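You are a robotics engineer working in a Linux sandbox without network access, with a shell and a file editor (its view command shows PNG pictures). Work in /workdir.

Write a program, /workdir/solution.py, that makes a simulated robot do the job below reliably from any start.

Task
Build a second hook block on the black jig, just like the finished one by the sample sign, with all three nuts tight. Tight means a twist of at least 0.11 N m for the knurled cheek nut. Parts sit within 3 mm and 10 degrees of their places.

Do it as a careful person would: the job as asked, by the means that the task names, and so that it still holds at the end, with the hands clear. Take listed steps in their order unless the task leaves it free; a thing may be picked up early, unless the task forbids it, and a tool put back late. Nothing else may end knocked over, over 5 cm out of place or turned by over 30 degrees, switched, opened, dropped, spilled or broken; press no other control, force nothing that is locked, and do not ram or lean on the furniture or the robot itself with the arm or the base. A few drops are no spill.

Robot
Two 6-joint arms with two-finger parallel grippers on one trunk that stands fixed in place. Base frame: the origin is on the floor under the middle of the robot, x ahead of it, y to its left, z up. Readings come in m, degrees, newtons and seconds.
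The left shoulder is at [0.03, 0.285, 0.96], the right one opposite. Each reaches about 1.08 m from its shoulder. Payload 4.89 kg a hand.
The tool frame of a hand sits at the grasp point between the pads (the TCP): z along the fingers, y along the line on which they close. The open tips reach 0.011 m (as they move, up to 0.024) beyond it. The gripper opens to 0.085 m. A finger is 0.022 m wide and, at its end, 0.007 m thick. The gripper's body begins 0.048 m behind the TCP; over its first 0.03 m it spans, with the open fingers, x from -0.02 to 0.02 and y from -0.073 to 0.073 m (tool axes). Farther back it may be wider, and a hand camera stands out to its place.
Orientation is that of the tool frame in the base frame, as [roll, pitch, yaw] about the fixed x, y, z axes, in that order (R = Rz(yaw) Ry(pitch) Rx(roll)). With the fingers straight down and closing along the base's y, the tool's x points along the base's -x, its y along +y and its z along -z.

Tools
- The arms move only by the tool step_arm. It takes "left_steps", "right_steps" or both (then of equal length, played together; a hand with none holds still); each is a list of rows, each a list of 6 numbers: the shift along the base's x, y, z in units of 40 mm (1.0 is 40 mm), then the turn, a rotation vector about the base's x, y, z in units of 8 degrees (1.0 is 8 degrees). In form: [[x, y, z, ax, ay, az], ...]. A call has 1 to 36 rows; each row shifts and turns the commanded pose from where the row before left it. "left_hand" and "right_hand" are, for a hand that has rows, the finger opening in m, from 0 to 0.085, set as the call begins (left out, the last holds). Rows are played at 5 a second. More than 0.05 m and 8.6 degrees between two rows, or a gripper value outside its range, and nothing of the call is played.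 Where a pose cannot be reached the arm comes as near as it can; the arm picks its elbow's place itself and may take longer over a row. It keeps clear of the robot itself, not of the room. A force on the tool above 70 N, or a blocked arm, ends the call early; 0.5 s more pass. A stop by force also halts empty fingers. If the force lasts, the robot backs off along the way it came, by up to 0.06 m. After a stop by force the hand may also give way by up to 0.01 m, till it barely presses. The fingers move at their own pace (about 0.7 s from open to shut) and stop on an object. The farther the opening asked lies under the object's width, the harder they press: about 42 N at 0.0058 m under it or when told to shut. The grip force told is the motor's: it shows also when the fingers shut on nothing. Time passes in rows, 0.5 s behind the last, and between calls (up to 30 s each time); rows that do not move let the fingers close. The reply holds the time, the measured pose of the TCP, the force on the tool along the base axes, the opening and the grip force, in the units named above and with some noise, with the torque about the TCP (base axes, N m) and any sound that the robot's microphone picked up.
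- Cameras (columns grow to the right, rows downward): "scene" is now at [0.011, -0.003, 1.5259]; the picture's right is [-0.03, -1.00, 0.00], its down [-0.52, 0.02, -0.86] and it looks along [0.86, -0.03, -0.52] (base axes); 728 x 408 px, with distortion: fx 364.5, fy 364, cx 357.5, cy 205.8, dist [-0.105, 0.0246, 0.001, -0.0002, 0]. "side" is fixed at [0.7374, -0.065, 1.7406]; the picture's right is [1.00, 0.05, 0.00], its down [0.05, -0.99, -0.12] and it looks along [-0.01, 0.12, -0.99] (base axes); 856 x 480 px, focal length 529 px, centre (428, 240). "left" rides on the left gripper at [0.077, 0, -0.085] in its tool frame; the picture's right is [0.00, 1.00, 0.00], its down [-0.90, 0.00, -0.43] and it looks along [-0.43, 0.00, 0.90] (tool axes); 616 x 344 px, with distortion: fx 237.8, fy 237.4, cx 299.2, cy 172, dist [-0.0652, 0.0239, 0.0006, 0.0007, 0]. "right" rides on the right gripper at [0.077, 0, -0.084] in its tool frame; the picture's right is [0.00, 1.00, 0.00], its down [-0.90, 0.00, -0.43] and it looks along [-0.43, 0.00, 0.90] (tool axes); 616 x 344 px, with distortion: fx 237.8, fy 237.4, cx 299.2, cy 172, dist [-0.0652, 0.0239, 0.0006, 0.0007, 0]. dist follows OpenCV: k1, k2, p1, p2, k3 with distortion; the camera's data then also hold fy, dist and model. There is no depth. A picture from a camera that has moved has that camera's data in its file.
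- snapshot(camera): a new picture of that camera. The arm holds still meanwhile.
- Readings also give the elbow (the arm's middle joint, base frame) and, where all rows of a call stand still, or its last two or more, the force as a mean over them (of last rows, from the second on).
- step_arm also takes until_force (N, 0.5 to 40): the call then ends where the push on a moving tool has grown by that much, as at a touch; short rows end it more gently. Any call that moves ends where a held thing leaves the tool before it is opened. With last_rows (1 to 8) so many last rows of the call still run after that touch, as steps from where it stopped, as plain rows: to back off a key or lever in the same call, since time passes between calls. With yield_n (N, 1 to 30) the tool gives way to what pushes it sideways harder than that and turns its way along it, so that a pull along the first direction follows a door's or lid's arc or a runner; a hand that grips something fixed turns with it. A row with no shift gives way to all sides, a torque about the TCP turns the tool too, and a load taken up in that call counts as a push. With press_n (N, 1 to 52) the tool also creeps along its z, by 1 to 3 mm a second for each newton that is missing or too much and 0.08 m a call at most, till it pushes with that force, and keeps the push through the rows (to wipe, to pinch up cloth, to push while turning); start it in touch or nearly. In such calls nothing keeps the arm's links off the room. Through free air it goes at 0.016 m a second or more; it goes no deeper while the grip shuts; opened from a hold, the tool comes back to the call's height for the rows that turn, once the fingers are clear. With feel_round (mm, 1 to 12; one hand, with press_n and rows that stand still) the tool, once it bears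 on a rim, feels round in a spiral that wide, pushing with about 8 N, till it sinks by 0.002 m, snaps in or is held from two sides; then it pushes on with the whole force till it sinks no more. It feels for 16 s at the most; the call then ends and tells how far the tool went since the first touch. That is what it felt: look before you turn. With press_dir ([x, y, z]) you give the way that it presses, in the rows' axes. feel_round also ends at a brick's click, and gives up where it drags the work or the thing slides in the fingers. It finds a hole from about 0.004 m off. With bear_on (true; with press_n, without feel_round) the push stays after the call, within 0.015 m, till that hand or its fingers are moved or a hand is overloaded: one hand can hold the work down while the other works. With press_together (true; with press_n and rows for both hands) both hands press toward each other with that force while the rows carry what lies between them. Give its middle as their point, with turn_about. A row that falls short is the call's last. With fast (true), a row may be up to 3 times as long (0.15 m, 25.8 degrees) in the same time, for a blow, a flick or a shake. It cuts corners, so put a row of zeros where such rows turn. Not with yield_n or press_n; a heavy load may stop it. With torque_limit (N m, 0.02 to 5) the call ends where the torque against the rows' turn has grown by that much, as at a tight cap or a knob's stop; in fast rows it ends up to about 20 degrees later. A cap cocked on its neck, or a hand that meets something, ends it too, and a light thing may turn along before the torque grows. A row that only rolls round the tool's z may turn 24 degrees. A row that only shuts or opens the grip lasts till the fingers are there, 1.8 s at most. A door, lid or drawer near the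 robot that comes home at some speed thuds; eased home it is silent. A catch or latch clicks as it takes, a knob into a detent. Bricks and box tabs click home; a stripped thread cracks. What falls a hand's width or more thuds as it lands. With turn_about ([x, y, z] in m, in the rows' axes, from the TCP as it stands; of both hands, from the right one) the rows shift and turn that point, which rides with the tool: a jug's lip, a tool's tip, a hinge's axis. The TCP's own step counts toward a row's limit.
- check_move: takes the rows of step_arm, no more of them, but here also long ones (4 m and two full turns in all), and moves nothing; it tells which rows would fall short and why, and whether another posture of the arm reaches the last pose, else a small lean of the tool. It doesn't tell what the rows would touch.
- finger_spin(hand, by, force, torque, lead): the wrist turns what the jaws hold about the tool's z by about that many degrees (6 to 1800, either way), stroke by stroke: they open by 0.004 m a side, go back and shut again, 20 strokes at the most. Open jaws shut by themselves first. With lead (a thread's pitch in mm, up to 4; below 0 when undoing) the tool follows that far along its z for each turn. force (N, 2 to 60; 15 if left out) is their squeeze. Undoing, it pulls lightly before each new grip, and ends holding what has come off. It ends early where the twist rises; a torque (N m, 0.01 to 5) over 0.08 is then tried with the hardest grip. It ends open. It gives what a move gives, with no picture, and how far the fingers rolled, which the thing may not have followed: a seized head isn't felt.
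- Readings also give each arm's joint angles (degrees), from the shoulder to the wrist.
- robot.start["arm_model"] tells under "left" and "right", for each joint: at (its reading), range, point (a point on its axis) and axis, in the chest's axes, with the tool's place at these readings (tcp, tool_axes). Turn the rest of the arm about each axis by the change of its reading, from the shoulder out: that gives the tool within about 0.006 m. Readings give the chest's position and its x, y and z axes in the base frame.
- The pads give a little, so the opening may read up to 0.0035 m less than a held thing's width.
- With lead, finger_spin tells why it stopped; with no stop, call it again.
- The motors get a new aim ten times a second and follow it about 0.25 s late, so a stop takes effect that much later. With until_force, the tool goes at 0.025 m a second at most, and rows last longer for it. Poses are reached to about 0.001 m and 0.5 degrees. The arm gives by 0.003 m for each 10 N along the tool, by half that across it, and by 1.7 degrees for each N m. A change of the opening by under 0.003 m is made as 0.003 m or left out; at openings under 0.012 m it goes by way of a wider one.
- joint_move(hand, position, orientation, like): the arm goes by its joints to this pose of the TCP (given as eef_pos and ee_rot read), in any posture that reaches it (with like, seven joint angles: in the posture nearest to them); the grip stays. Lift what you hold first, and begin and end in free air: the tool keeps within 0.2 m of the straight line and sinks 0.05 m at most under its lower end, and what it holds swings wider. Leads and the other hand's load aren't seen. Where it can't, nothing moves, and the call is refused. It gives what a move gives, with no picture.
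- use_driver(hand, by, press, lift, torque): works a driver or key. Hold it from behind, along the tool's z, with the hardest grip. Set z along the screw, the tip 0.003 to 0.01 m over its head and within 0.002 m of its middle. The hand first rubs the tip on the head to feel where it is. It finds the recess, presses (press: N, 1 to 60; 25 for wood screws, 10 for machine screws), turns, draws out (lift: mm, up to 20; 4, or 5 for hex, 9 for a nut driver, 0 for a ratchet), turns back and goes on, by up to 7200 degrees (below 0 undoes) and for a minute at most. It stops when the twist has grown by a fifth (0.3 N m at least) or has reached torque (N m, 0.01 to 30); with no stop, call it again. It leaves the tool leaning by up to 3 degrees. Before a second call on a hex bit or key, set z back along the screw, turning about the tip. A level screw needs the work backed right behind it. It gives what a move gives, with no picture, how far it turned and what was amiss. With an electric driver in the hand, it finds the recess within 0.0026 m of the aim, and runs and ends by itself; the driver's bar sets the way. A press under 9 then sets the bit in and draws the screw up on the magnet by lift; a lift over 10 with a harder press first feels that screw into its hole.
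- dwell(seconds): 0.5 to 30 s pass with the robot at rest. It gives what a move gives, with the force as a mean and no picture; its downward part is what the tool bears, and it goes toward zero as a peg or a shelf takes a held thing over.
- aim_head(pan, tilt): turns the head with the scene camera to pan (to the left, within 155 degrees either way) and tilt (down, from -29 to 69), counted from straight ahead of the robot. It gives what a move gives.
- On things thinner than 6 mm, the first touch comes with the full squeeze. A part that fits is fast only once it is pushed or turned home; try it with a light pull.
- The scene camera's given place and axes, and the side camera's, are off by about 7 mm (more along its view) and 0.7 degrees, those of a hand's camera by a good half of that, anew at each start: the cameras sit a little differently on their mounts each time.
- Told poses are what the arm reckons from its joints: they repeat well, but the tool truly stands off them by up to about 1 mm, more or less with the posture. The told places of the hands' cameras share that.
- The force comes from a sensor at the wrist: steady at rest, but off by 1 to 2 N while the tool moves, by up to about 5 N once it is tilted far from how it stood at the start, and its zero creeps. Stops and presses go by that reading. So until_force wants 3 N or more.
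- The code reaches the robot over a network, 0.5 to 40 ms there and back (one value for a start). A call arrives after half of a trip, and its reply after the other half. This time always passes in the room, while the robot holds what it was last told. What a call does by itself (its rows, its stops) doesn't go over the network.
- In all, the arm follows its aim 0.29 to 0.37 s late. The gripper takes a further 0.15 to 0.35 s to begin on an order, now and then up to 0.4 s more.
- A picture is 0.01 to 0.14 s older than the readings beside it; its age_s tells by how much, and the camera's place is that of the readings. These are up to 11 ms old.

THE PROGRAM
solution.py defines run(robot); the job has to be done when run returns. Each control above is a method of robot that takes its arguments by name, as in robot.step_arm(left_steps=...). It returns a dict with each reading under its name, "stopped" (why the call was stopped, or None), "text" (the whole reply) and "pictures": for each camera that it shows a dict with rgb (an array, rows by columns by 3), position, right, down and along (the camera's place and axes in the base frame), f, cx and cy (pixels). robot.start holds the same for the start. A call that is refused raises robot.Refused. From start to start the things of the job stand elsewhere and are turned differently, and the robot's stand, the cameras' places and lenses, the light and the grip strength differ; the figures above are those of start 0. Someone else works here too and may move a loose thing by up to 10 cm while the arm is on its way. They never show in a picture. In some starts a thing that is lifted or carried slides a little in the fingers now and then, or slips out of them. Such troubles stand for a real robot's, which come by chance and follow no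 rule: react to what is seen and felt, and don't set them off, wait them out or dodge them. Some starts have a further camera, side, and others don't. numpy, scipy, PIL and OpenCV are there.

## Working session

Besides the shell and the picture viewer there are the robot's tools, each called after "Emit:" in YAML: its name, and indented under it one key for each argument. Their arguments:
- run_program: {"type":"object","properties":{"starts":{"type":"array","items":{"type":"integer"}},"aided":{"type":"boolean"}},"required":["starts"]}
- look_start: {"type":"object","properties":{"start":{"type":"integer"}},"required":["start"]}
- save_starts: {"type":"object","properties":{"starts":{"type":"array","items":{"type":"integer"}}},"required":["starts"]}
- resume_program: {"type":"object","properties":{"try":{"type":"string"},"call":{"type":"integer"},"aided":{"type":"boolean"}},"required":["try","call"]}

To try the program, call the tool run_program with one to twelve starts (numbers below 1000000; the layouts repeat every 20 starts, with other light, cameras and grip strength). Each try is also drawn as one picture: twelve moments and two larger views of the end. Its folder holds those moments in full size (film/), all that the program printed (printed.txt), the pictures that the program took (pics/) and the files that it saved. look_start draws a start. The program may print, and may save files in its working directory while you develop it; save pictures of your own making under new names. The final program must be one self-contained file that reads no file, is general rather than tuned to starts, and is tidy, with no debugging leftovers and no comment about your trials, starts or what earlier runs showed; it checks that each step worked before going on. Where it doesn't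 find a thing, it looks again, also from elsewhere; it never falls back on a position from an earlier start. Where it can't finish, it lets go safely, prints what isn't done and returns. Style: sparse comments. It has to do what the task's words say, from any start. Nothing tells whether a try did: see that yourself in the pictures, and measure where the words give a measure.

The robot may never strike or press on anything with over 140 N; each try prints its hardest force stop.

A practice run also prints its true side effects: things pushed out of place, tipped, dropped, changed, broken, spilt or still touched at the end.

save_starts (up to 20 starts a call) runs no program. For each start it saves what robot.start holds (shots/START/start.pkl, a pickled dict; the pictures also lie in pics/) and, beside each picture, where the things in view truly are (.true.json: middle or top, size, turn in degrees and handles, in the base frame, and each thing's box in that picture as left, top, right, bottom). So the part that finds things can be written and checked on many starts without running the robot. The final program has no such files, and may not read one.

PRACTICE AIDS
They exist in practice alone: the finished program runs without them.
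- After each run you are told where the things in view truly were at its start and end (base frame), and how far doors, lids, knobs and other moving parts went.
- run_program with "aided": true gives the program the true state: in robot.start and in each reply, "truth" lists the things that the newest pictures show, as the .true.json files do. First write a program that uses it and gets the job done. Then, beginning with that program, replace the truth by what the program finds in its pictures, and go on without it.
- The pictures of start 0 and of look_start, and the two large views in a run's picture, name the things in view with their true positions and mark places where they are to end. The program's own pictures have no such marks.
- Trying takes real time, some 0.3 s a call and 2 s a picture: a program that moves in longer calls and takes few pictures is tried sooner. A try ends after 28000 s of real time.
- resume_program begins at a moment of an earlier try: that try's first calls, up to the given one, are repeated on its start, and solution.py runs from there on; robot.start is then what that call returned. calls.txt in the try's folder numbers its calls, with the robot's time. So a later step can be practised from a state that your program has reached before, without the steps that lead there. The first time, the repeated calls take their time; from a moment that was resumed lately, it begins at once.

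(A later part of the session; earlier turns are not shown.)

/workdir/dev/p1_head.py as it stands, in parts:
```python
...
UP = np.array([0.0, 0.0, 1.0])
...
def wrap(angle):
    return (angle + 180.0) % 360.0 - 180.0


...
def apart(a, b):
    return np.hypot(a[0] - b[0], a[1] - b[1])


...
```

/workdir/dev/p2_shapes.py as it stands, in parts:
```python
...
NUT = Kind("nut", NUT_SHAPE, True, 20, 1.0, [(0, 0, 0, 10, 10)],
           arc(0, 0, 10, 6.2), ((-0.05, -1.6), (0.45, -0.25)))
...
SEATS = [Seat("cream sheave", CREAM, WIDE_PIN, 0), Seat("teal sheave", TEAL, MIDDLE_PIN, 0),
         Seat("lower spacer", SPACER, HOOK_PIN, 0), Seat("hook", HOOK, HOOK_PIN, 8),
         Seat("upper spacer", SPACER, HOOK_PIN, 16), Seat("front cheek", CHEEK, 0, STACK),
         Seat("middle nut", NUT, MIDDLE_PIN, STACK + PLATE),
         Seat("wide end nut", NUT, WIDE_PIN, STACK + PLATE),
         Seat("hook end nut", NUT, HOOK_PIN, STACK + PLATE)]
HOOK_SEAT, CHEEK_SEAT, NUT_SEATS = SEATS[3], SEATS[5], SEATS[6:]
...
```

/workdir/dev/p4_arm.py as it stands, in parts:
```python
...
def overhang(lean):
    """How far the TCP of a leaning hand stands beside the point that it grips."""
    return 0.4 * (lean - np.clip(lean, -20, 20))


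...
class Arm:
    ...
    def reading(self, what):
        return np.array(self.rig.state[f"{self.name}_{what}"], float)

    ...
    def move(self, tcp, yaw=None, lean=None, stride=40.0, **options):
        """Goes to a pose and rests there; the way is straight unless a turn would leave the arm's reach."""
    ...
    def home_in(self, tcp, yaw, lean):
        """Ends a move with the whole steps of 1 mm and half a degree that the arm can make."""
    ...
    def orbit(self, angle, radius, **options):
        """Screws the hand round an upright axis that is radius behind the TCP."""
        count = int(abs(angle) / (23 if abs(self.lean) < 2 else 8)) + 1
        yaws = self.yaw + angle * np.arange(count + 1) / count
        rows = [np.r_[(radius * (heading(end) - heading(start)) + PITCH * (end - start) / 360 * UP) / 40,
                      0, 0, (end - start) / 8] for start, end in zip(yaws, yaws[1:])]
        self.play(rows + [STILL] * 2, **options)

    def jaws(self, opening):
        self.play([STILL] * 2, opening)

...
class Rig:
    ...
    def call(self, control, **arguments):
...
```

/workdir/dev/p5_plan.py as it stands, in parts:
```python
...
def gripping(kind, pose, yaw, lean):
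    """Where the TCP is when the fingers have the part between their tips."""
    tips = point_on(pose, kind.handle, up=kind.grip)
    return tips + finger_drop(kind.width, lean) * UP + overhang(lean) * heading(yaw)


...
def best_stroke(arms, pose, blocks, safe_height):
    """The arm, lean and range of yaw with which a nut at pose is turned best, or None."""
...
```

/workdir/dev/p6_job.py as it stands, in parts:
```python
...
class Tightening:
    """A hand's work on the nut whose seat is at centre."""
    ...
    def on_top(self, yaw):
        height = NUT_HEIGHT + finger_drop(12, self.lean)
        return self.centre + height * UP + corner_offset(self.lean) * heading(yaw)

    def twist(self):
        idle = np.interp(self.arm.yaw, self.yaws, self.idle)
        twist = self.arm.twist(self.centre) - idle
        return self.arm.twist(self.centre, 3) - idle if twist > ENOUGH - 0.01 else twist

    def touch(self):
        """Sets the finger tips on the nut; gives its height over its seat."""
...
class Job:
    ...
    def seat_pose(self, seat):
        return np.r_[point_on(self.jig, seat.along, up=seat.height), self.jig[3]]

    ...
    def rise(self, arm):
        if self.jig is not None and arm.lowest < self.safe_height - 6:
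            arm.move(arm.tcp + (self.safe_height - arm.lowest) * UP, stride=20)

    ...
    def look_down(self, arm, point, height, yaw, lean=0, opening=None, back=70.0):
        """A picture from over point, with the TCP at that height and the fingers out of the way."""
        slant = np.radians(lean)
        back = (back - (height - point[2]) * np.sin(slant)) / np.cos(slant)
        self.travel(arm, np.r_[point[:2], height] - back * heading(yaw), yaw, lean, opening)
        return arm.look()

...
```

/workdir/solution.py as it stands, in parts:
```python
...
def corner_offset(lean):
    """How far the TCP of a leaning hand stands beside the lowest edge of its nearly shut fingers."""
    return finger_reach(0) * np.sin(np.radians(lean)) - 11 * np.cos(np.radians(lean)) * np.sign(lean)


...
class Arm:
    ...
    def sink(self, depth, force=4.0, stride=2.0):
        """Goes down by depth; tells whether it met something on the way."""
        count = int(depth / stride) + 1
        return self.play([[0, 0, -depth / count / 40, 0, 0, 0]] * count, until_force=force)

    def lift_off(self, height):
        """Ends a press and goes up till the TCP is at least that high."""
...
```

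```bash
cd /workdir/dev && cat extight.py build.sh tight.py exlog.py resume.py mkresume.py; cat ../runs/034_start213/printed.txt | head -40; tail -3 ../runs/033_start213/calls.txt; head -3 ../runs/036_start213/calls.txt | cut -c1-200
```

```text
SPIN = True
def _truth(self, arm, name):
    arm.look()
    return [t for t in self.rig.state['truth'] if t['name'] == name]
def _build(self):
    self.rig.call('snapshot', camera='scene')
    cheek = [t for t in self.rig.state['truth'] if t['name'] == 'front cheek'][0]
    self.jig = np.r_[1000 * np.array(cheek['centre'][:2]), 776.0, cheek['yaw'] % 360]
    self.done = list(SEATS)
    for arm in self.rig.arms: arm.bench = 760.0
    for seat in NUT_SEATS:
        pose = self.seat_pose(seat)
        blocks = [b for b in self.blocks() if apart(b, pose) > 1 or b[5] > 12]
        stroke = best_stroke(self.rig.arms, pose, blocks, self.safe_height)
        arm, lean, first, last = stroke
        self.look_down(arm, pose, self.jig[2] + 75, (first + last) / 2, lean, 12, 55)
        def state():
            arm.look(); T = self.rig.state['truth']
            nut = min((t for t in T if 'cheek nut' in t['name']), key=lambda t: apart(1000 * np.array(t['centre']), pose))
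            c = [t for t in T if t['name'] == 'front cheek']
            return nut, (c[0]['yaw'] if c else None)
        nut, cy = state()
        centre = np.r_[1000 * np.array(nut['centre'][:2]), pose[2]]
        work = Tightening(stroke, centre)
        felt, twist = [], work.twist
        work.twist = lambda: felt.append(twist()) or felt[-1]
        work.spin(0)
        after, cy2 = state()
        top = sorted(felt)[len(felt) // 2:]
        print(seat.name, 'n', len(felt), 'median', round(np.median(felt), 3), 'upper half', round(np.mean(top), 3), 'max', round(max(felt), 3),
              'nut yaw', nut['yaw'], '->', after['yaw'], 'cheek', cy, '->', cy2)
        self.rise(arm)
Job.build = _build
#!/bin/bash
cd /workdir/dev; cat p1_head.py p2_shapes.py p3_vision.py p4_arm.py "$@" rec.py > ../solution.py
import sys,re,glob,json
import numpy as np
for d in sorted(glob.glob('/workdir/runs/'+sys.argv[1])):
    out=[]; cur=''; sp=[]; pr=[]; tot=0
    def flush():
        global cur,sp,pr,tot
        if sp: cur+=f" S{tot}:{max(sp[-20:])*10:.0f}/{sum(s>0.7 for s in sp)}"
        if pr: cur+=" P"+','.join(f'{p*10:.0f}' for p in pr[-3:])+f'({len(pr)})'
        sp=[];pr=[];tot=0
    for l in open(d+'/dbg.txt'):
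        if m:=re.search(r'=== stroke (\w+).* nut (\w+) (\d+)',l): flush(); out.append(cur); cur=f'{m[1][:1]}{m[2][0]}{m[3]}'
        elif m:=re.search(r'nut top (\S+)',l): flush(); cur+=f' g{float(m[1]):.1f}'
        elif m:=re.search(r'\] spin (\S+) (\S+)',l):
            if pr: flush()
            tot+=int(m[1]); sp.append(float(m[2]))
        elif m:=re.search(r'\] press (\S+)',l): pr.append(float(m[1]))
    flush(); out.append(cur); print(d[-8:].strip('_'),' | '.join(out[1:]))
SPIN = True
def _wrap(name):
    f = getattr(Tightening, name)
    def g(self, *a):
        r = f(self, *a)
        self.arm.look(); T = self.arm.rig.state['truth']
        N = sorted((t for t in T if 'cheek nut' in t['name'] and t['centre'][2] > 0.8), key=lambda t: t['centre'][1])
        dbg('STATE', name, round(float(r), 2), [(round(1000 * t['centre'][1]), round(1000 * t['centre'][2]), int(t['yaw'])) for t in N],
            [(t['name'][:5], round(1000 * t['centre'][2]), t.get('tilt')) for t in T if t['name'] in ('front cheek', 'red hook')], self.arm.rig.state.get('sound', ''))
        return r
    setattr(Tightening, name, g)
for _n in ('touch', 'spin', 'press'): _wrap(_n)

def _setup(self):
    M, B = {'left': [1.61, -3.86, -7.97, -0.03, 0.1, 0.14], 'right': [0.46, 0.85, -6.98, -0.5, 0.17, 0.35]}, {'left': 760.87, 'right': 760.12}
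    for arm in self.rig.arms:
        arm.mount, arm.bench = np.array(M[arm.name]), B[arm.name]
    self.jig, self.rest, self.done = np.array([930.24, -15.37, 776.87, 269.21]), np.array([847.28, 25.21, 767.36, 278.14]), SEATS[:8]
    self.active = min(self.rig.arms, key=lambda arm: arm.tcp[2])
    self.rise(self.active)
Job.prepare = _setup
Job.feel_bench = lambda self, arm: None
# mkresume.py RUNDIR CALL NDONE  -> resume.py : a build that skips calibration
import sys,re,json
d,call,nd=sys.argv[1],int(sys.argv[2]),int(sys.argv[3])
M={};B={};jig=None;rest=None
for l in open(d+'/dbg.txt'):
    if int(re.match(r'\[(\d+)',l)[1])>call: break
    if m:=re.search(r'\] mount (\w+) (\[.*?\]) (\[.*?\])',l): M[m[1]]=json.loads(m[2]); B[m[1]]=json.loads(m[3])[2]-16; jig=json.loads(m[3])
    if m:=re.search(r'\] jig \S+ (\[.*?\]) (\S+)',l): jig=json.loads(m[1])
    if rest is None and (m:=re.search(r'seen front cheek (\[.*?\])',l)): rest=json.loads(m[1])
open('/workdir/dev/resume.py','w').write(f'''
def _setup(self):
    M, B = {M}, {B}
    for arm in self.rig.arms:
        arm.mount, arm.bench = np.array(M[arm.name]), B[arm.name]
    self.jig, self.rest, self.done = np.array({jig}), np.array({rest}), SEATS[:{nd}]
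    self.active = min(self.rig.arms, key=lambda arm: arm.tcp[2])
    self.rise(self.active)
Job.prepare = _setup
Job.feel_bench = lambda self, arm: None
''')
middle nut n 20 median 0.098 upper half 0.116 max 0.139 nut yaw -174.0 -> -174.0 cheek -92.0 -> -92.0
wide end nut n 24 median 0.104 upper half 0.118 max 0.145 nut yaw -119.0 -> -120.0 cheek -92.0 -> -92.0
hook end nut n 24 median 0.107 upper half 0.125 max 0.151 nut yaw -35.0 -> -37.0 cheek -92.0 -> -92.0
The hook block is built: 
cpu 1.3
1185 1874.8 s step_arm
1186 1874.8 s snapshot
1187 1879.3 s step_arm
1 2.8 s step_arm
2 5.7 s step_arm
3 5.7 s snapshot
```

```bash
cd /workdir/dev && sed -n 108,200p ../solution.py; for d in ../runs/032* ../runs/033*; do echo "$(basename $d) $(grep -h 'built' $d/printed.txt | cut -d: -f2)"; done
```

```text
def sheave(radius):
    return shape([arc(0, 0, 24, 4.4, gap=1), arc(0, 0, 24, 7.8), arc(0, 0, 15.3, radius)],
                 [(0, 0, 8, 15.3, 24), (0, 0, radius, 8.7, 15.3)])


def wheel(bore, *drums):
    """A round part about its middle, made of drums that are given by radius and half height."""
    rims = [arc(0, 0, half, radius, wall=2 * half) for radius, half in drums]
    return shape(rims + [arc(0, 0, drums[0][1], bore)], [(0, 0, radius, -half, half) for radius, half in drums])


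SPACER_SHAPE = shape([arc(0, 0, 8, 4.4, gap=1), arc(0, 0, 8, 7.7, wall=7.5)], [(0, 0, 7.7, 0, 8)])
NUT_SHAPE = shape([arc(0, 0, 10, 2.7, gap=0.6), arc(0, 0, 10, 9.5, wall=9)], [(0, 0, 9.5, 0, 10)])
BOWL_SHAPE = shape([arc(BOWL, 0, 8, 14.9, -160, 88, 8), line((37, 10.3, 8), (42.9, 4, 8), 8, 1.5),
                    arc(BOWL, 0, 8, 7.9, 30, -175, 8)])
HOOK_SHAPE = shape([arc(0, 0, 8, 4.4, gap=1), arc(0, 0, 8, 9, 30, 330, 8), BOWL_SHAPE.lines,
                    line((9, -4, 8), (21, -4, 8), 8, 1.5), line((23, 4, 8), (9, 4, 8), 8, 1.5)])
CHEEK_SHAPE = shape(cheek_lines(PLATE) + [arc(x, 0, PLATE, 2.8) for x in PINS])
SAMPLE_SHAPE = shape(cheek_lines(28) + [arc(x, 0, 38, 9.5) for x in PINS])
THREADS = shape([np.zeros((0, 7))], [(x, 0, 2.5, STACK + PLATE, PIN_TIP - 0.6) for x in PINS])
BACK_CHEEK = joined(shape(cheek_lines(0), [(x, 0, 4, 0, 21) for x in PINS]), THREADS)
CLOSED_BLOCK = joined(shape(cheek_lines(STACK + PLATE)), THREADS)
PEGS = ((-71, 0), (71, 0), (-48, 22.7), (-48, -22.7), (44, 19.1), (44, -19.1))
BASE = shape([arc(x, y, 1.8, 2.8) for x, y in PEGS]
             + [line((-76, -32, -3), (76, -32, -3), 13), line((80, -28, -3), (80, 28, -3), 13),
                line((76, 32, -3), (-76, 32, -3), 13), line((-80, 28, -3), (-80, -28, -3), 13)])
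JIG = joined(BASE, BACK_CHEEK)

# width: where the fingers take it. grip: the finger tips' height over its underside.
# blocks: the room it takes (middle along its axis, half length, half width, radius added, height).
# face: points of its own colour. tint: bounds on log(red / green) and log(blue / green) there.
# handle: the grip's place along its axis.
Kind = namedtuple("Kind", "name shape is_round width grip blocks face tint handle", defaults=[0.0])

TEAL = Kind("teal sheave", sheave(25), True, 50, 2.5, [(0, 0, 0, 25, 16), (0, 0, 0, 8, 24)],
            arc(0, 0, 15.3, 19), ((-4, -0.5), (-0.1, 0.5)))
CREAM = Kind("cream sheave", sheave(15), True, 30, 2.5, [(0, 0, 0, 15, 16), (0, 0, 0, 8, 24)],
             arc(0, 0, 15.3, 12), ((-0.1, -0.5), (0.28, 0.05)))
SPACER = Kind("spacer", SPACER_SHAPE, True, 16, 1.0, [(0, 0, 0, 8, 8)],
              arc(0, 0, 8, 6), ((-0.15, -0.33), (0.2, 0.2)))
HOOK = Kind("hook", HOOK_SHAPE, False, 18, 1.0, [(12, 12, 0, 9, 8), (BOWL, 0, 0, 15, 8)],
            arc(BOWL, 0, 8, 11.4, -160, 40), ((0.4, -1), (4, 0.6)))
CHEEK = Kind("front cheek", CHEEK_SHAPE, False, 35, -4.5, [(0, 49, 0, 19, PLATE)],
             line((-40, 0, PLATE), (40, 0, PLATE)), ((-0.05, 0.02), (0.8, 1)), -3.0)
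NUT = Kind("nut", NUT_SHAPE, True, 20, 1.0, [(0, 0, 0, 10, 10)],
           arc(0, 0, 10, 6.2), ((-0.05, -1.6), (0.45, -0.25)))
SAMPLE = Kind("sample", SAMPLE_SHAPE, False, 35, 0,
              [(0, 49, 0, 19, 40), (MIDDLE_PIN, 0, 0, 25, 18), (HOOK_PIN + BOWL, 0, 0, 15, 18)],
              line((-35, 0, 28), (-15, 0, 28)), CHEEK.tint)
SMALL_PARTS = TEAL, HOOK, CREAM, SPACER, NUT

# How a round part may lie after a fall: its shape about its middle, its axis' tilt, its middle's height.
Lie = namedtuple("Lie", "shape tilt height")
LIES = {TEAL.name: [Lie(wheel(4.4, (8, 12), (25, 3.3)), 90, 25)],
        CREAM.name: [Lie(wheel(4.4, (8, 12), (15, 3.3)), *way) for way in ((51, 13.8), (90, 15))],
        SPACER.name: [Lie(wheel(4.4, (7.8, 4)), 90, 8)], NUT.name: [Lie(wheel(2.7, (9.6, 5)), 90, 10)]}

JIG_BLOCKS = [(0, 80, 32, 0, -3)] + [(x, 0, 0, 4, PIN_TIP) for x in PINS]
REST_BLOCKS = [(-40, 5, 22, 0, 0), (46, 5, 22, 0, 0), (3, 43, 5, 0, -5.5)]

# The build: what goes where along the jig, and at which height over the back cheek.
Seat = namedtuple("Seat", "name kind along height")
SEATS = [Seat("cream sheave", CREAM, WIDE_PIN, 0), Seat("teal sheave", TEAL, MIDDLE_PIN, 0),
         Seat("lower spacer", SPACER, HOOK_PIN, 0), Seat("hook", HOOK, HOOK_PIN, 8),
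         Seat("upper spacer", SPACER, HOOK_PIN, 16), Seat("front cheek", CHEEK, 0, STACK),
         Seat("middle nut", NUT, MIDDLE_PIN, STACK + PLATE),
         Seat("wide end nut", NUT, WIDE_PIN, STACK + PLATE),
         Seat("hook end nut", NUT, HOOK_PIN, STACK + PLATE)]
HOOK_SEAT, CHEEK_SEAT, NUT_SEATS = SEATS[3], SEATS[5], SEATS[6:]


def fallen_cheek(tilt, handle):
    """The cheek as it looks with that pitch and roll, to be taken at handle."""
    axes, lines = attitude(np.r_[0, 0, 0, 0, tilt]), CHEEK_SHAPE.lines
    points, ways = lines[:, :3] @ axes.T, lines[:, 3:6] @ axes.T
    points[:, 2] = np.round(points[:, 2])
    width = np.interp(handle, (-45, 54), (37.8, 29.8))
    return CHEEK._replace(shape=shape([np.column_stack([points, ways, lines[:, 6]])]), handle=handle,
                          width=width * axes[1, 1], grip=CHEEK.grip + handle * axes[2, 0] - width / 2 * abs(axes[2, 1]))


# ---------------------------------------------------------------- seeing

OPPONENT = np.array([[0.58, 0.58, 0.58], [1.1, -1.1, 0.0], [0.6, 0.6, -1.2]], np.float32)
Fit = namedtuple("Fit", "pose support")


def finger_reach(width):
    """How far the finger tips stand beyond the TCP."""
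    return np.interp(width, (16, 28, 34, 50, 70, 85), (24.3, 23.9, 23.4, 21.1, 16.4, 11.0))


032_start200  hook end nut at 0.21 N m, middle nut at 0.21 N m, wide end nut at 0.24 N m
032_start201  hook end nut at 0.20 N m, middle nut at 0.23 N m, wide end nut at 0.20 N m
032_start202  hook end nut at 0.26 N m, middle nut at 0.25 N m, wide end nut at 0.23 N m
032_start203  hook end nut at 0.24 N m, middle nut at 0.22 N m, wide end nut at 0.22 N m
032_start204  hook end nut at 0.23 N m, middle nut at 0.23 N m, wide end nut at 0.22 N m
032_start205  hook end nut at 0.22 N m, middle nut at 0.22 N m, wide end nut at 0.22 N m
032_start206  hook end nut at 0.16 N m, middle nut at 0.21 N m, wide end nut at 0.21 N m
032_start207  hook end nut at 0.24 N m, middle nut at 0.23 N m, wide end nut at 0.22 N m
032_start208  hook end nut at 0.22 N m, middle nut at 0.21 N m, wide end nut at 0.21 N m
032_start209  hook end nut at 0.20 N m, middle nut at 0.22 N m, wide end nut at 0.22 N m
032_start210  hook end nut at 0.18 N m, middle nut at 0.21 N m, wide end nut at 0.24 N m
032_start211  hook end nut at 0.22 N m, middle nut at 0.22 N m, wide end nut at 0.22 N m
033_start212  hook end nut at 0.23 N m, middle nut at 0.22 N m, wide end nut at 0.26 N m
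033_start213  hook end nut at 0.14 N m, middle nut at 0.15 N m, wide end nut at 0.13 N m
033_start214  hook end nut at 0.21 N m, middle nut at 0.26 N m, wide end nut at 0.20 N m
033_start215  hook end nut at 0.23 N m, middle nut at 0.18 N m, wide end nut at 0.25 N m
033_start216  hook end nut at 0.15 N m, middle nut at 0.25 N m, wide end nut at 0.23 N m
033_start217  hook end nut at 0.16 N m, middle nut at 0.22 N m, wide end nut at 0.29 N m
033_start218  hook end nut at 0.23 N m, middle nut at 0.21 N m, wide end nut at 0.18 N m
033_start219  hook end nut at 0.22 N m, middle nut at 0.22 N m, wide end nut at 0.22 N m
033_start236  hook end nut at 0.21 N m, middle nut at 0.22 N m, wide end nut at 0.13 N m
033_start241  hook end nut at 0.19 N m, middle nut at 0.23 N m, wide end nut at 0.35 N m
033_start247  hook end nut at 0.19 N m, middle nut at 0.21 N m, wide end nut at 0.17 N m
033_start253  hook end nut at 0.22 N m, middle nut at 0.22 N m, wide end nut at 0.18 N m
```

```bash
cd /workdir/dev && grep -n "12" p6_job.py | head -20; sed -n 500,530p ../solution.py; cat rec.py; python tight.py '037*'; python tight.py '025*'
```

```text
9:SNUG, ENOUGH, FIRM, TIGHT = 0.07, 0.125, 0.16, 0.21
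56:            self.arm.move(self.on_top(yaw) + 13 * UP, yaw, self.lean, stride=20, opening=12)
61:        height = NUT_HEIGHT + finger_drop(12, self.lean)
72:        arm.move(tcp + 4 * UP, self.first, self.lean, stride=20, opening=12)
101:            return felt[-1] < FIRM and sum(twist > SNUG for twist in felt) < 20 and free > -1200
112:                step = min(max(free, 5 if max(felt[-3:]) > SNUG else 12), arm.yaw - self.last)
188:        drums = [(seat.along + along + x, 0, radius + 0.5, seat.height + (7 if radius > 12 and top > 8 else 0),
302:        rough = matches(view, self.outline(), self.jig, 12, around(self.jig[3], 4), 0.8)[0]
324:                 for along, across in ((280, -120), (280, 0), (95, 0), (95, -120),
325:                                       (-95, -120), (-95, 0), (-280, 0), (-280, -120))]
377:        if kind.name not in self.counted or any(apart(pose, place) < 12 for place in self.known):
405:        return 0.12 * any(apart(pose, place) < 5 for place in self.tried)
706:        blocks = [block for block in self.blocks() if apart(block, self.seat_pose(seat)) > 1 or block[5] > 12]
713:        view = self.look_down(arm, self.seat_pose(seat), self.jig[2] + 75, (first + last) / 2, lean, 12, 55)
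ARM_FOOT, WRIST_ASIDE, WRIST_LINK, HAND_LENGTH = np.array([60.0, 420.0, 960.0]), 134.0, 100.0, 242.0
MAX_STRETCH, MAX_ROLL = 809.0, 168.0
STILL = np.zeros(6)
FINE = np.array([40, 40, 40, 16, 16, 16])


def tool_axes(yaw, lean=0.0):
    """Fingers down, the camera on the side of yaw; lean tips the fingers away from that side."""
    upright = np.column_stack([heading(yaw), heading(yaw - 90), -UP])
    return upright @ Rotation.from_euler("y", -lean, degrees=True).as_matrix()


def finger_drop(width, lean):
    """How far the lowest corner of the finger tips is under the TCP."""
    return finger_reach(width) * np.cos(np.radians(lean)) + 12 * abs(np.sin(np.radians(lean)))


def overhang(lean):
    """How far the TCP of a leaning hand stands beside the point that it grips."""
    return 0.4 * (lean - np.clip(lean, -20, 20))


def corner_offset(lean):
    """How far the TCP of a leaning hand stands beside the lowest edge of its nearly shut fingers."""
    return finger_reach(0) * np.sin(np.radians(lean)) - 11 * np.cos(np.radians(lean)) * np.sign(lean)


def row(shift, before, after):
    turn = Rotation.from_matrix(after @ before.T).as_rotvec(degrees=True)
    return np.r_[shift / 40, turn / 8]


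# ---- development recorder
import pickle as _pickle, traceback as _tb, os as _os, time as _time
class _Rec:
    def __init__(s, robot):
        s._r = robot; s.start = robot.start; s.Refused = robot.Refused; s.log = [('start', {}, s._slim(robot.start))]
    def _slim(s, o):
        o = dict(o)
        if o.get('pictures'):
            o['pictures'] = {c: {k: (cv2.imencode('.png', v)[1] if k == 'rgb' else v) for k, v in p.items()} for c, p in o['pictures'].items()}
        return o
    def __getattr__(s, name):
        f = getattr(s._r, name)
        def g(**k):
            o = f(**k); s.log.append((name, k, s._slim(o))); _N[0] = len(s.log) - 1; return o
        return g
_N = [0]
def dbg(*a):
    print(f'[{_N[0]}]', *[np.round(np.float64(x), 2).tolist() if isinstance(x, (np.ndarray, np.floating, float)) else x for x in a], file=open('dbg.txt', 'a'))
_run = run
def run(robot):
    r = _Rec(robot); t = _time.process_time()
    try:
        _run(r)
    except Exception:
        print(_tb.format_exc())
    _pickle.dump(r.log, open('log.pkl', 'wb')); print('cpu', round(_time.process_time() - t, 1))
start207 ml0 g5.7 S2163:21/4 g0.8 P15,21,21(5) | wl0 g5.4 S2164:31/5 g0.7 P21,21,22(6) | hl0 g4.7 S2224:17/15 g-0.1 P17,17,24(5) | ml0 g0.8 P11,17,21(4) | wl0 g0.8 P11,18,22(3)
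start211 ml0 g5.6 S2264:20/1 g0.3 P20,20,23(6) | wl0 g5.6 S2180:17/8 g0.8 P18,15,23(6) | hl0 g4.6 S2270:13/20 g-0.4 P15,21,24(6) | ml0 g0.3 P20,20,24(4) | wl0 g0.9 P19,20,24(3)
start213 ml0 g5.4 S2205:16/12 g0.6 P10,10,13(9) S17:17/2 | wl0 g5.4 S2205:17/6 g0.7 P9,7,9(9) S17:16/2 | hl0 g4.7 S2039:15/20 g0.3 P10,9,11(8) S297:9/20 g0.0 P2,6,6(6) S166:11/19 g0.2 P10,9,10(7) S166:10/20 | hl0 g0.0 P7,13,13(9) S164:10/20 g-0.1 P9,10,11(8) S169:11/20 g0.1 P10,9,13(9) S137:12/20 g-0.0 P9,13,13(9) S151:12/20 | hl0 g-0.2 P7,10,11(8) S178:10/20 g0.1 P8,12,12(9) S161:11/20 g0.3 P6,7,7(9) S139:11/20 g0.0 P10,7,2(6) S159:12/20 | hl0 g-0.1 P5,-1,4(4) S132:12/20 g-0.0 P10,10,12(9) S212:10/19 g-0.1 P8,2,6(5) S127:11/20 g-0.0 P11,12,10(9) S132:11/20 | hl0 g0.1 P6,9,6(6) S117:12/19 g-0.0 P7,8,1(4) S161:11/19 g0.1 P-3,3,8(4) S149:14/20 | ml0 g0.6 P10,12,14(9) S117:15/20 | wl0 g0.8 P8,9,1(5) S17:19/2
start236 ml0 g5.8 S2285:13/20 g0.9 P5,17,24(9) | wl0 g5.7 S2341:12/20 g1.1 P16,18,22(5) | hr0 g5.0 S2637:9/20 g0.1 P16,18,22(6) | ml0 g0.9 P16,3,3(8) S210:12/20 g0.9 P17,20,26(7) | wl0 g0.9 P13,17,-2(5) S152:12/20 g1.0 P19,18,6(7) S166:14/20
start247 ml0 g5.6 S2161:24/4 g1.0 P16,21,24(8) | wl0 g5.8 S2160:22/3 g0.9 P19,19,22(8) | hl0 g4.8 S2229:17/10 g-0.0 P19,20,23(8) | ml0 g1.0 P18,11,22(8) | wl0 g0.9 P20,17,21(6)
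start100 mr0 g5.4 S2161:18/4 g0.7 P21,21,4(6) S17:18/2 | wr5 g5.2 S2187:16/8 g0.4 P18,20,22(6) | hr0 g4.5 S2332:11/20 g-0.2 P18,1,17(7) | mr0 g0.4 P7,16,13(9) S22:20/3 | wr5 g0.5 P17,20,21(5)
start101 mr20 g5.1 S2185:16/5 g0.3 P1,3,2(8) S47:25/7
start102 ml0 g5.5 S2190:20/7 g0.7 P14,18,13(8) S42:18/7 | wl0 g5.6 S2163:17/4 g0.8 P18,21,23(6) | hr0 g4.7 S1976:16/14 g0.3 P18,18,3(5) S27:16/4 | ml0 g0.8 P5,2,24(7) | wl0 g0.6 P-2(1) S32:17/5
start103 mr0 g5.3 S2191:19/10 g0.6 P11,4,8(5) S47:20/8 | wr0 g5.4 S2211:17/14 g0.6 P-1,1,18(4) | hr0 g4.4 S2289:11/20 g-0.4 P20,20,24(6) | mr0 g0.4 P14,19,22(5) | wr0 g0.3 P-1,7,15(7) S17:19/2
start105 ml0 g5.6 S2188:17/9 g0.9 P14,16,21(5) | wl0 g5.5 S2168:19/5 g0.6 P17,18,22(4) | hr0 g4.5 S2272:11/20 g-0.3 P19,20,24(6) | ml0 g0.9 P21,21,26(7) | wl0 g0.6 P2,20,25(9)
start107 
start109 ml0 g5.5 S2185:18/9 g0.7 P12,19,2(5) S42:17/7 | wl0 g5.5 S2224:18/15 g0.6 P9,7(2) S32:18/5 | hl0 g4.5 S2327:11/20 g-0.4 P20,2,1(9) S217:12/20 g-0.1 P16,8,-3(4) S132:12/20 g-0.2 P17,20,24(7) | ml0 g0.4 P4,-6,26(9) | wl0 g0.5 P3,2,24(8)
start110 ml0 g5.3 S2170:20/6 g0.5 P20,20,22(8) | wl0 g5.2 S2188:20/7 g0.6 P18,18,23(7) | hl0 g4.5 S2292:11/20 g-0.3 P20,20,24(7) | ml0 g0.7 P12,18,22(5) | wl0 g0.6 P18,20,22(7)
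start111 ml0 g5.1 S2202:18/11 g0.6 P8,12,11(6) S12:17/1 | wl0 g5.5 S2203:19/12 g0.7 P12,15,13(8) S17:16/2 | hl0 g4.7 S2168:10/20 g0.1 P11,14,5(7) S112:11/20 g-0.1 P14,15,17(8) | ml0 g0.7 P12,13,14(9) S17:16/2 | wl0 g0.5 P12,11,12(9) S102:17/17
start112 ml0 g5.6 S2163:21/4 g0.7 P16,18,23(8) | wl0 g5.7 S2169:22/5 g0.8 P19,18,19(9) | hl0 g4.8 S2272:14/20 g-0.2 P13,16,23(5) | ml0 g0.8 P13,19,23(4) | wl0 g0.9 P18,16,24(4)
start113 ml0 g5.6 S2224:17/11 g0.9 P19,19,23(7) | wl0 g5.7 S2204:18/12 g0.7 P19,7,4(8) S62:19/11 | hl0 g4.9 S2020:14/20 g0.5 P19,-2,22(7) | ml0 g0.8 P14,16,22(6) | wl0 g0.8 P19,1,24(8)
start121 mr20 g5.5 S2165:22/2 g0.5 P-2,-8,-7(9) S27:18/3 | wl20 g5.1 S2171:20/4 g0.6 P9,4,7(6) S12:25/1 | hr15 g4.5 S2265:16/20 g-0.4 P16,11,24(8) | mr20 g0.2 P6,11,6(5) S12:22/1 | wl20 g0.3 P7,7,4(6) S12:24/1
```

```bash
cd /workdir/dev && cat exprof.py | head -50; cat cfg.py; cat ../runs/036_start213/printed.txt | cut -c1-400 | head -30
```

```text
SPIN = True
def _build(self):
    self.rig.call('snapshot', camera='scene')
    arm = self.active = min(self.rig.arms, key=lambda a: a.tcp[2])
    arm.look(); T = self.rig.state['truth']
    cheek = [t for t in T if t['name'] == 'front cheek'][0]
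    self.jig = np.r_[1000 * np.array(cheek['centre'][:2]), 776.0, cheek['yaw'] % 360]
    self.done = list(SEATS[:7])
    for a in self.rig.arms: a.bench = 760.0
    pose = self.seat_pose(SEATS[6])
    blocks = [b for b in self.blocks() if apart(b, pose) > 1 or b[5] > 12]
    stroke = best_stroke([arm], pose, blocks, self.safe_height)
    _, lean, first, last = stroke
    def state():
        arm.look()
        N = [t for t in self.rig.state['truth'] if 'cheek nut' in t['name'] and apart(1000 * np.array(t['centre']), pose) < 10]
        if not N:
            self.rig.call('snapshot', camera='scene'); N = [t for t in self.rig.state['truth'] if 'cheek nut' in t['name'] and apart(1000 * np.array(t['centre']), pose) < 10]
        return N[0] if N else None
    nut = state(); y0 = nut['yaw']; print(arm.name, lean, first, last, nut['centre'], y0)
    def delta():
        n = state(); return f"{wrap(n['yaw'] - y0 + 90) - 90:.0f}" if n else '?'
    centre = np.r_[1000 * np.array(nut['centre'][:2]), pose[2]]
    work = Tightening(stroke, centre)
    print('gap', round(work.touch(), 2), delta())
    radius = overhang(lean); tcp = gripping(NUT, np.r_[centre, 0], first, lean) + 1.2 * UP
    def turn(total, step, show):
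        out = []
        arm.move(tcp + 20 * UP, first, lean, opening=28); arm.move(tcp, first, lean, stride=4, until_force=5)
        while total > 0.5:
            arm.orbit(first - arm.yaw, radius); arm.home_in(tcp, first, lean); arm.jaws(12)
            while total > 0.5 and arm.yaw > last + 4:
                s = min(step, total, arm.yaw - last); arm.orbit(-s, radius); total -= s
                out.append(f'{delta()}:{100 * work.twist():.0f}')
            out.append(f'|{arm.reading("grip_force"):.0f}N'); arm.jaws(28)
        arm.move(arm.tcp + 20 * UP); print(' '.join(out))
    turn(2080, 400, 0); turn(330, 10, 1)
    tw = work.twist; out = []
    work.twist = lambda: (v := tw(), out.append(f'{100 * v:.0f}'))[0]
    for _ in range(4):
        g = work.touch(); work.press(); print('gap', round(g, 2), 'press', ' '.join(out), '->', delta()); out.clear()
Job.build = _build
SPIN = True
left 0 325.6872941505996 5.687294150599598 [0.831, 0.085, 0.812] -36.0
gap 5.48 0
41:-2 |25N 81:-0 |25N -239:3 |24N -198:1 |25N -158:-1 |24N -118:2 |25N 82:3 |25N
72:0 62:-1 52:0 42:1 32:1 22:7 13:8 6:13 6:8 4:15 -1:12 -1:8 -1:11 -1:8 -1:13 -1:8 -1:5 -1:12 -1:8 -1:11 -1:5 -1:9 -1:9 -1:11 -1:11 -1:7 -1:11 -1:7 -1:15 -1:8 -1:12 -1:6 |25N -1:5 |25N
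gap 0.86 press 0 2 3 3 8 8 10 11 -> 0
gap 0.8 press 6 0 -2 3 7 11 12 -> 0
gap 0.78 press 3 6 8 6 11 11 13 15 -> 0
gap 0.9 press 2 6 7 6 9 10 11 10 -> 0
The hook block is built: 
cpu 1.6
```

```bash
cd /workdir/dev && cat > exundo.py <<'E'
SPIN = True
def _build(self):
    self.rig.call('snapshot', camera='scene')
    cheek = [t for t in self.rig.state['truth'] if t['name'] == 'front cheek'][0]
    self.jig = np.r_[1000 * np.array(cheek['centre'][:2]), 776.0, cheek['yaw'] % 360]
    self.done = list(SEATS)
    for arm in self.rig.arms: arm.bench = 760.0
    for seat in NUT_SEATS[::-2]:
        pose = self.seat_pose(seat)
        blocks = [b for b in self.blocks() if apart(b, pose) > 1 or b[5] > 12]
        stroke = best_stroke(self.rig.arms, pose, blocks, self.safe_height)
        arm, lean, first, last = stroke
        self.look_down(arm, pose, self.jig[2] + 75, (first + last) / 2, lean, 12, 55)
        def state():
            for cam in (arm.name, 'scene'):
                self.rig.call('snapshot', camera=cam)
                N = [t for t in self.rig.state['truth'] if 'cheek nut' in t['name'] and apart(1000 * np.array(t['centre']), pose) < 10]
                if N: return N[0]
        nut = state(); y0 = nut['yaw']; print(seat.name, arm.name, lean, round(first), round(last), nut['centre'], y0)
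        def delta():
            n = state(); return f"{wrap(n['yaw'] - y0):.0f}" if n else '?'
        centre = np.r_[1000 * np.array(nut['centre'][:2]), pose[2]]
        work = Tightening(stroke, centre)
        print(' gap', round(work.touch(), 2), delta())
        radius = overhang(lean)
        def tw():
            return arm.twist(centre, 4) - np.interp(arm.yaw, work.yaws, work.idle)
        def turn(start, steps):
            tcp = gripping(NUT, np.r_[centre, 0], start, lean) + 1.2 * UP; out = []
            arm.move(arm.tcp + 15 * UP); arm.move(tcp + 20 * UP, start, lean, opening=28); arm.move(tcp, start, lean, stride=4, until_force=5)
            arm.home_in(tcp, start, lean); arm.jaws(12); out.append(f'{arm.reading("grip_force"):.0f}N {100 * tw():.0f}')
            for s in steps:
                arm.orbit(s, radius); t = tw(); out.append(f'{delta()}:{100 * t:.0f}')
            arm.jaws(28); arm.move(arm.tcp + 20 * UP); print(' ', 'undo' if steps[0] > 0 else 'do', ' '.join(out))
        turn(last + 4, [4] * 12 + [8] * 8)
        turn(first - 4, [-8] * 6 + [-4] * 20)
        self.rise(arm)
Job.build = _build
E
./build.sh p5_plan.py p6_job.py exundo.py; tail -1 ../runs/037_start213/calls.txt ../runs/033_start213/calls.txt ../runs/037_start207/calls.txt ../runs/032_start204/calls.txt
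```

```text
tail: option used in invalid context -- 1
```

```bash
cd /workdir/runs; for d in 037_start213 033_start213 037_start207 032_start204; do tail -n 1 $d/calls.txt; done
```

```text
1912 2861.7 s step_arm
1187 1879.3 s step_arm
691 1215.7 s step_arm
819 1369.7 s step_arm
```

Emit:
resume_program:
  try: "033_start213"
  call: 1187
  aided: true

```text
start 213: the program ran to its end; ended at 2412 s after 548 calls; force stops 0; side effects: none; picture: runs/038_start213/film.png
truly, at the start (base frame, m): small cream sheave middle [0.853, 0.217, 0.772], turned -10.0 degrees; large teal sheave middle [0.807, 0.295, 0.772], turned -26.0 degrees; hook spacer middle [0.715, 0.191, 0.764], turned -117.0 degrees; red hook middle [0.67, 0.399, 0.764], turned -44.0 degrees; hook spacer middle [0.755, 0.159, 0.764], turned 13.0 degrees; front cheek middle [0.743, 0.048, 0.77], turned -93.0 degrees; knurled cheek nut middle [0.684, 0.118, 0.765], turned -36.0 degrees; knurled cheek nut middle [0.751, -0.05, 0.765], turned 12.0 degrees; knurled cheek nut middle [0.689, -0.175, 0.765], turned 96.0 degrees; finished hook block middle [0.805, -0.159, 0.779], turned -90.0 degrees; cheek rest middle [0.743, 0.044, 0.764], turned -93.0 degrees
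truly, at the end (base frame, m): small cream sheave middle [0.831, 0.131, 0.788], turned -42.0 degrees; large teal sheave middle [0.83, 0.085, 0.788], turned -88.0 degrees; hook spacer middle [0.829, 0.031, 0.78], turned -120.0 degrees; red hook middle [0.829, 0.01, 0.788], turned -91.0 degrees; hook spacer middle [0.829, 0.031, 0.796], turned -62.0 degrees; front cheek middle [0.83, 0.083, 0.801], turned -92.0 degrees; knurled cheek nut middle [0.83, 0.085, 0.807], turned -172.0 degrees; knurled cheek nut middle [0.831, 0.131, 0.807], turned -118.0 degrees; knurled cheek nut middle [0.829, 0.031, 0.807], turned -34.0 degrees
truly, parts that move: zero button slides from 0 (shut) to 3 (open) mm: -0 at the start, -0 to -0 on the way, -0 at the end; tachometer spindle turns from 0 (shut) to 360 (open) degrees: -0 at the start, -0 to -0 on the way, -0 at the end; kitchen scale tare button slides from 0 (shut) to 2 (open) mm: -0 at the start, -0 to -0 on the way, -0 at the end; electric motor reversing lever turns from 0 (shut) to 28 (open) degrees: 0 at the start, 0 to 0 on the way, 0 at the end; tachometer pointer turns from 0 (shut) to 270 (open) degrees: 0 at the start, 0 to 0 on the way, 0 at the end
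hook end nut left 0 322 2 [0.829, 0.031, 0.807] -35.0
 gap 0.58 0
  undo 24N 1 1:-8 2:-5 2:-6 2:-6 2:-10 3:-9 3:-7 3:-6 3:-3 3:-2 3:-9 3:-8 3:-7 3:-11 3:-12 3:-7 3:-6 3:-10 3:-7 4:-15
  do 24N -1 3:14 3:6 3:8 2:11 2:6 2:11 2:11 2:8 2:9 2:6 2:6 2:7 2:8 1:7 1:5 1:9 1:8 1:11 1:11 1:6 1:4 1:3 1:7 1:6 0:9 0:5
middle nut left 0 326 6 [0.83, 0.085, 0.807] -173.0
 gap 0.66 0
  undo 25N 2 2:-8 2:-5 2:-9 2:-11 2:-9 3:-5 3:-4 3:-4 3:-7 3:-10 3:-5 3:-6 3:-7 4:-10 4:-6 4:-3 4:-7 4:-5 4:-9 4:-8
  do 25N 1 2:13 2:12 2:8 2:8 2:10 2:8 2:10 2:13 2:12 2:11 2:8 2:4 2:9 2:11 1:11 1:11 1:8 1:7 1:11 1:13 1:13 1:6 1:6 1:6 1:9 1:10
The hook block is built: 
cpu 3.3
```

```bash
cd /workdir && cp dev/old/final_a.py solution.py && cmp solution.py dev/old/final_a.py && echo restored && ls runs | tail -3
```

```text
restored
037_start236
037_start247
038_start213
```

Emit:
run_program:
  starts: [262]

```text
start 262: the program ran to its end; ended at 1336 s after 792 calls; force stops 0; side effects: none; picture: runs/039_start262/film.png
truly, at the start (base frame, m): small cream sheave middle [0.864, 0.047, 0.772], turned -130.0 degrees; large teal sheave middle [0.93, 0.08, 0.772], turned -91.0 degrees; hook spacer middle [0.95, 0.184, 0.764], turned 36.0 degrees; red hook middle [0.873, 0.143, 0.764], turned -19.0 degrees; hook spacer middle [0.94, 0.24, 0.764], turned -100.0 degrees; front cheek middle [0.743, 0.079, 0.77], turned -114.0 degrees; knurled cheek nut middle [0.646, -0.015, 0.765], turned 73.0 degrees; knurled cheek nut middle [0.676, -0.151, 0.765], turned -152.0 degrees; knurled cheek nut middle [0.55, -0.063, 0.765], turned -163.0 degrees; finished hook block middle [0.563, -0.222, 0.779], turned -135.0 degrees; sample sign middle [0.615, -0.269, 0.773], turned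 -135.0 degrees; kitchen scale tare button middle [0.597, -0.37, 0.779], slid to -0.0 (shut 0.0, open 0.002); broken mainspring middle [0.709, -0.254, 0.764], turned -135.0 degrees; kitchen scale middle [0.697, -0.392, 0.769], turned -135.0 degrees; zero button middle [0.817, -0.244, 0.783], slid to -0.0 (shut 0.0, open 0.003); pinned back cheek middle [0.752, -0.068, 0.793], turned -135.0 degrees
truly, at the end (base frame, m): small cream sheave middle [0.788, -0.034, 0.788], turned -116.0 degrees; large teal sheave middle [0.755, -0.066, 0.788], turned -62.0 degrees; hook spacer middle [0.715, -0.103, 0.796], turned 77.0 degrees; red hook middle [0.701, -0.118, 0.788], turned -136.0 degrees; hook spacer middle [0.715, -0.104, 0.78], turned -87.0 degrees; front cheek middle [0.753, -0.067, 0.801], turned -136.0 degrees; knurled cheek nut middle [0.787, -0.034, 0.807], turned -63.0 degrees; knurled cheek nut middle [0.716, -0.103, 0.807], turned 31.0 degrees; knurled cheek nut middle [0.754, -0.066, 0.807], turned 51.0 degrees; kitchen scale tare button middle [0.597, -0.37, 0.779], slid to -0.0 (shut 0.0, open 0.002); finished hook block middle [0.563, -0.222, 0.779], turned -135.0 degrees; sample sign middle [0.615, -0.269, 0.773], turned -135.0 degrees; kitchen scale middle [0.697, -0.392, 0.769], turned -135.0 degrees; broken mainspring middle [0.709, -0.254, 0.764], turned -135.0 degrees
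truly, parts that move: kitchen scale tare button slides from 0 (shut) to 2 (open) mm: -0 at the start, -0 to -0 on the way, -0 at the end; zero button slides from 0 (shut) to 3 (open) mm: -0 at the start, -0 to -0 on the way, -0 at the end; tachometer spindle turns from 0 (shut) to 360 (open) degrees: -0 at the start, -0 to -0 on the way, -0 at the end; tachometer pointer turns from 0 (shut) to 270 (open) degrees: 0 at the start, 0 to 0 on the way, 0 at the end; smooth black clockwork motor winding square turns from 0 (shut) to -360 (open) degrees: 0 at the start, 0 to 0 on the way, 0 at the end
The hook block is built: hook end nut at 0.22 N m, middle nut at 0.16 N m, wide end nut at 0.21 N m
```

```bash
cd /workdir/dev && cmp ../solution.py old/final_a.py && cat > exhard.py <<'E'
SPIN = True
def _build(self):
    self.rig.call('snapshot', camera='scene')
    cheek = [t for t in self.rig.state['truth'] if t['name'] == 'front cheek'][0]
    self.jig = np.r_[1000 * np.array(cheek['centre'][:2]), 776.0, cheek['yaw'] % 360]
    self.done = list(SEATS)
    for arm in self.rig.arms: arm.bench = 760.0
    for seat in NUT_SEATS[::-2]:
        pose = self.seat_pose(seat)
        blocks = [b for b in self.blocks() if apart(b, pose) > 1 or b[5] > 12]
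        stroke = best_stroke(self.rig.arms, pose, blocks, self.safe_height)
        arm, lean, first, last = stroke
        self.look_down(arm, pose, self.jig[2] + 75, (first + last) / 2, lean, 12, 55)
        def state():
            for cam in (arm.name, 'scene'):
                self.rig.call('snapshot', camera=cam)
                T = self.rig.state['truth']
                N = [t for t in T if 'cheek nut' in t['name'] and apart(1000 * np.array(t['centre']), pose) < 10]
                if N: return N[0], [t['yaw'] for t in T if t['name'] == 'front cheek']
        nut, _ = state(); y0 = nut['yaw']; print(seat.name, arm.name, lean, round(first), round(last), nut['centre'], y0)
        centre = np.r_[1000 * np.array(nut['centre'][:2]), pose[2]]
        work = Tightening(stroke, centre)
        def tw():
            return arm.twist(centre, 4) - np.interp(arm.yaw, work.yaws, work.idle)
        for opening, force, step in ((12, 40, 7.5), (12, 50, 7.5), (15, 50, 7.5), (15, 50, 20), (17, 50, 20)):
            tcp = work.on_top(first) + 9 * UP; out = []
            arm.move(tcp + 4 * UP, first, lean, stride=20, opening=opening)
            arm.move(tcp, first, lean, stride=4, until_force=5); arm.home_in(tcp, first, lean); arm.sink(14, 4, 1)
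            try:
                for k in range(8):
                    arm.orbit(-step, corner_offset(lean), press_n=min(force, 26 + 8 * k), press_dir=[0, 0, -1])
                    f = arm.reading('wrist_force')[2]
                    out.append(f'{100 * tw():.0f}({f:.0f},{arm.reading("wrist_force")[2]:.0f},{arm.width:.0f})')
            except Trouble as t:
                out.append(str(t))
            arm.lift_off(work.on_top(first)[2] + 5)
            n, c = state()
            print(' ', opening, force, step, ' '.join(out), '-> nut', round(wrap(n['yaw'] - y0)), 'cheek', c)
        self.rise(arm)
Job.build = _build
E
./build.sh p5_plan.py p6_job.py exhard.py
```

```text
(no output)
```

Emit:
resume_program:
  try: "033_start213"
  call: 1187
  aided: true

```text
start 213: the program ran to its end; ended at 2243 s after 276 calls; force stops 0; side effects: none; picture: runs/040_start213/film.png
truly, at the start (base frame, m): small cream sheave middle [0.853, 0.217, 0.772], turned -10.0 degrees; large teal sheave middle [0.807, 0.295, 0.772], turned -26.0 degrees; hook spacer middle [0.715, 0.191, 0.764], turned -117.0 degrees; red hook middle [0.67, 0.399, 0.764], turned -44.0 degrees; hook spacer middle [0.755, 0.159, 0.764], turned 13.0 degrees; front cheek middle [0.743, 0.048, 0.77], turned -93.0 degrees; knurled cheek nut middle [0.684, 0.118, 0.765], turned -36.0 degrees; knurled cheek nut middle [0.751, -0.05, 0.765], turned 12.0 degrees; knurled cheek nut middle [0.689, -0.175, 0.765], turned 96.0 degrees; finished hook block middle [0.805, -0.159, 0.779], turned -90.0 degrees; cheek rest middle [0.743, 0.044, 0.764], turned -93.0 degrees
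truly, at the end (base frame, m): small cream sheave middle [0.83, 0.132, 0.788], turned -41.0 degrees; large teal sheave middle [0.83, 0.086, 0.788], turned -87.0 degrees; hook spacer middle [0.83, 0.032, 0.78], turned -119.0 degrees; red hook middle [0.83, 0.011, 0.788], turned -90.0 degrees; front cheek middle [0.83, 0.084, 0.801], turned -91.0 degrees; knurled cheek nut middle [0.83, 0.086, 0.807], turned 122.0 degrees; knurled cheek nut middle [0.83, 0.132, 0.807], turned -118.0 degrees; knurled cheek nut middle [0.83, 0.032, 0.807], turned -47.0 degrees
truly, parts that move: zero button slides from 0 (shut) to 3 (open) mm: -0 at the start, -0 to -0 on the way, -0 at the end; tachometer pointer turns from 0 (shut) to 270 (open) degrees: 0 at the start, 0 to 0 on the way, 0 at the end; tachometer spindle turns from 0 (shut) to 360 (open) degrees: -0 at the start, -0 to -0 on the way, -0 at the end
hook end nut left 0 322 2 [0.829, 0.031, 0.807] -35.0
  12 40 7.5 -0(25,26,12) 5(32,32,13) 5(40,39,13) 14(39,38,12) 21(40,40,12) 24(41,41,12) 8(40,40,13) 26(40,40,13) -> nut -8 cheek [-91.0]
  12 50 7.5 11(23,23,12) 14(33,33,12) -3(42,42,8) a part slipped from the fingers -> nut -9 cheek [-90.0]
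  15 50 7.5 2(23,23,10) 4(34,35,11) 1(42,42,12) 5(50,50,12) 6(50,50,12) 8(50,50,12) a part slipped from the fingers -> nut -10 cheek [-90.0]
  15 50 20 3(25,26,16) 1(35,34,12) a part slipped from the fingers -> nut -12 cheek [-91.0]
  17 50 20 1(22,23,20) a part slipped from the fingers -> nut -12 cheek [-91.0]
middle nut left 0 326 6 [0.831, 0.085, 0.807] -172.0
  12 40 7.5 4(24,24,8) a part slipped from the fingers -> nut 0 cheek [-91.0]
  12 50 7.5 0(25,25,12) -1(33,33,13) 3(41,41,13) 5(50,50,10) a part slipped from the fingers -> nut -1 cheek [-91.0]
  15 50 7.5 5(24,24,16) 0(34,34,11) -1(41,41,13) 6(50,50,13) 9(49,50,14) 13(50,50,14) 15(50,50,14) 16(50,50,13) -> nut -1 cheek [-91.0]
  15 50 20 6(23,23,16) 6(32,32,16) a part slipped from the fingers -> nut -1 cheek [-91.0]
  17 50 20 3(8,8,20) 16(32,32,20) 20(43,43,20) 27(51,51,20) 25(49,49,20) 22(51,50,20) 11(50,50,20) 18(49,49,20) -> nut -66 cheek [-91.0]
The hook block is built: 
cpu 2.1
```

```bash
cd /workdir && cp dev/old/final_a.py solution.py
```

```text
(no output)
```

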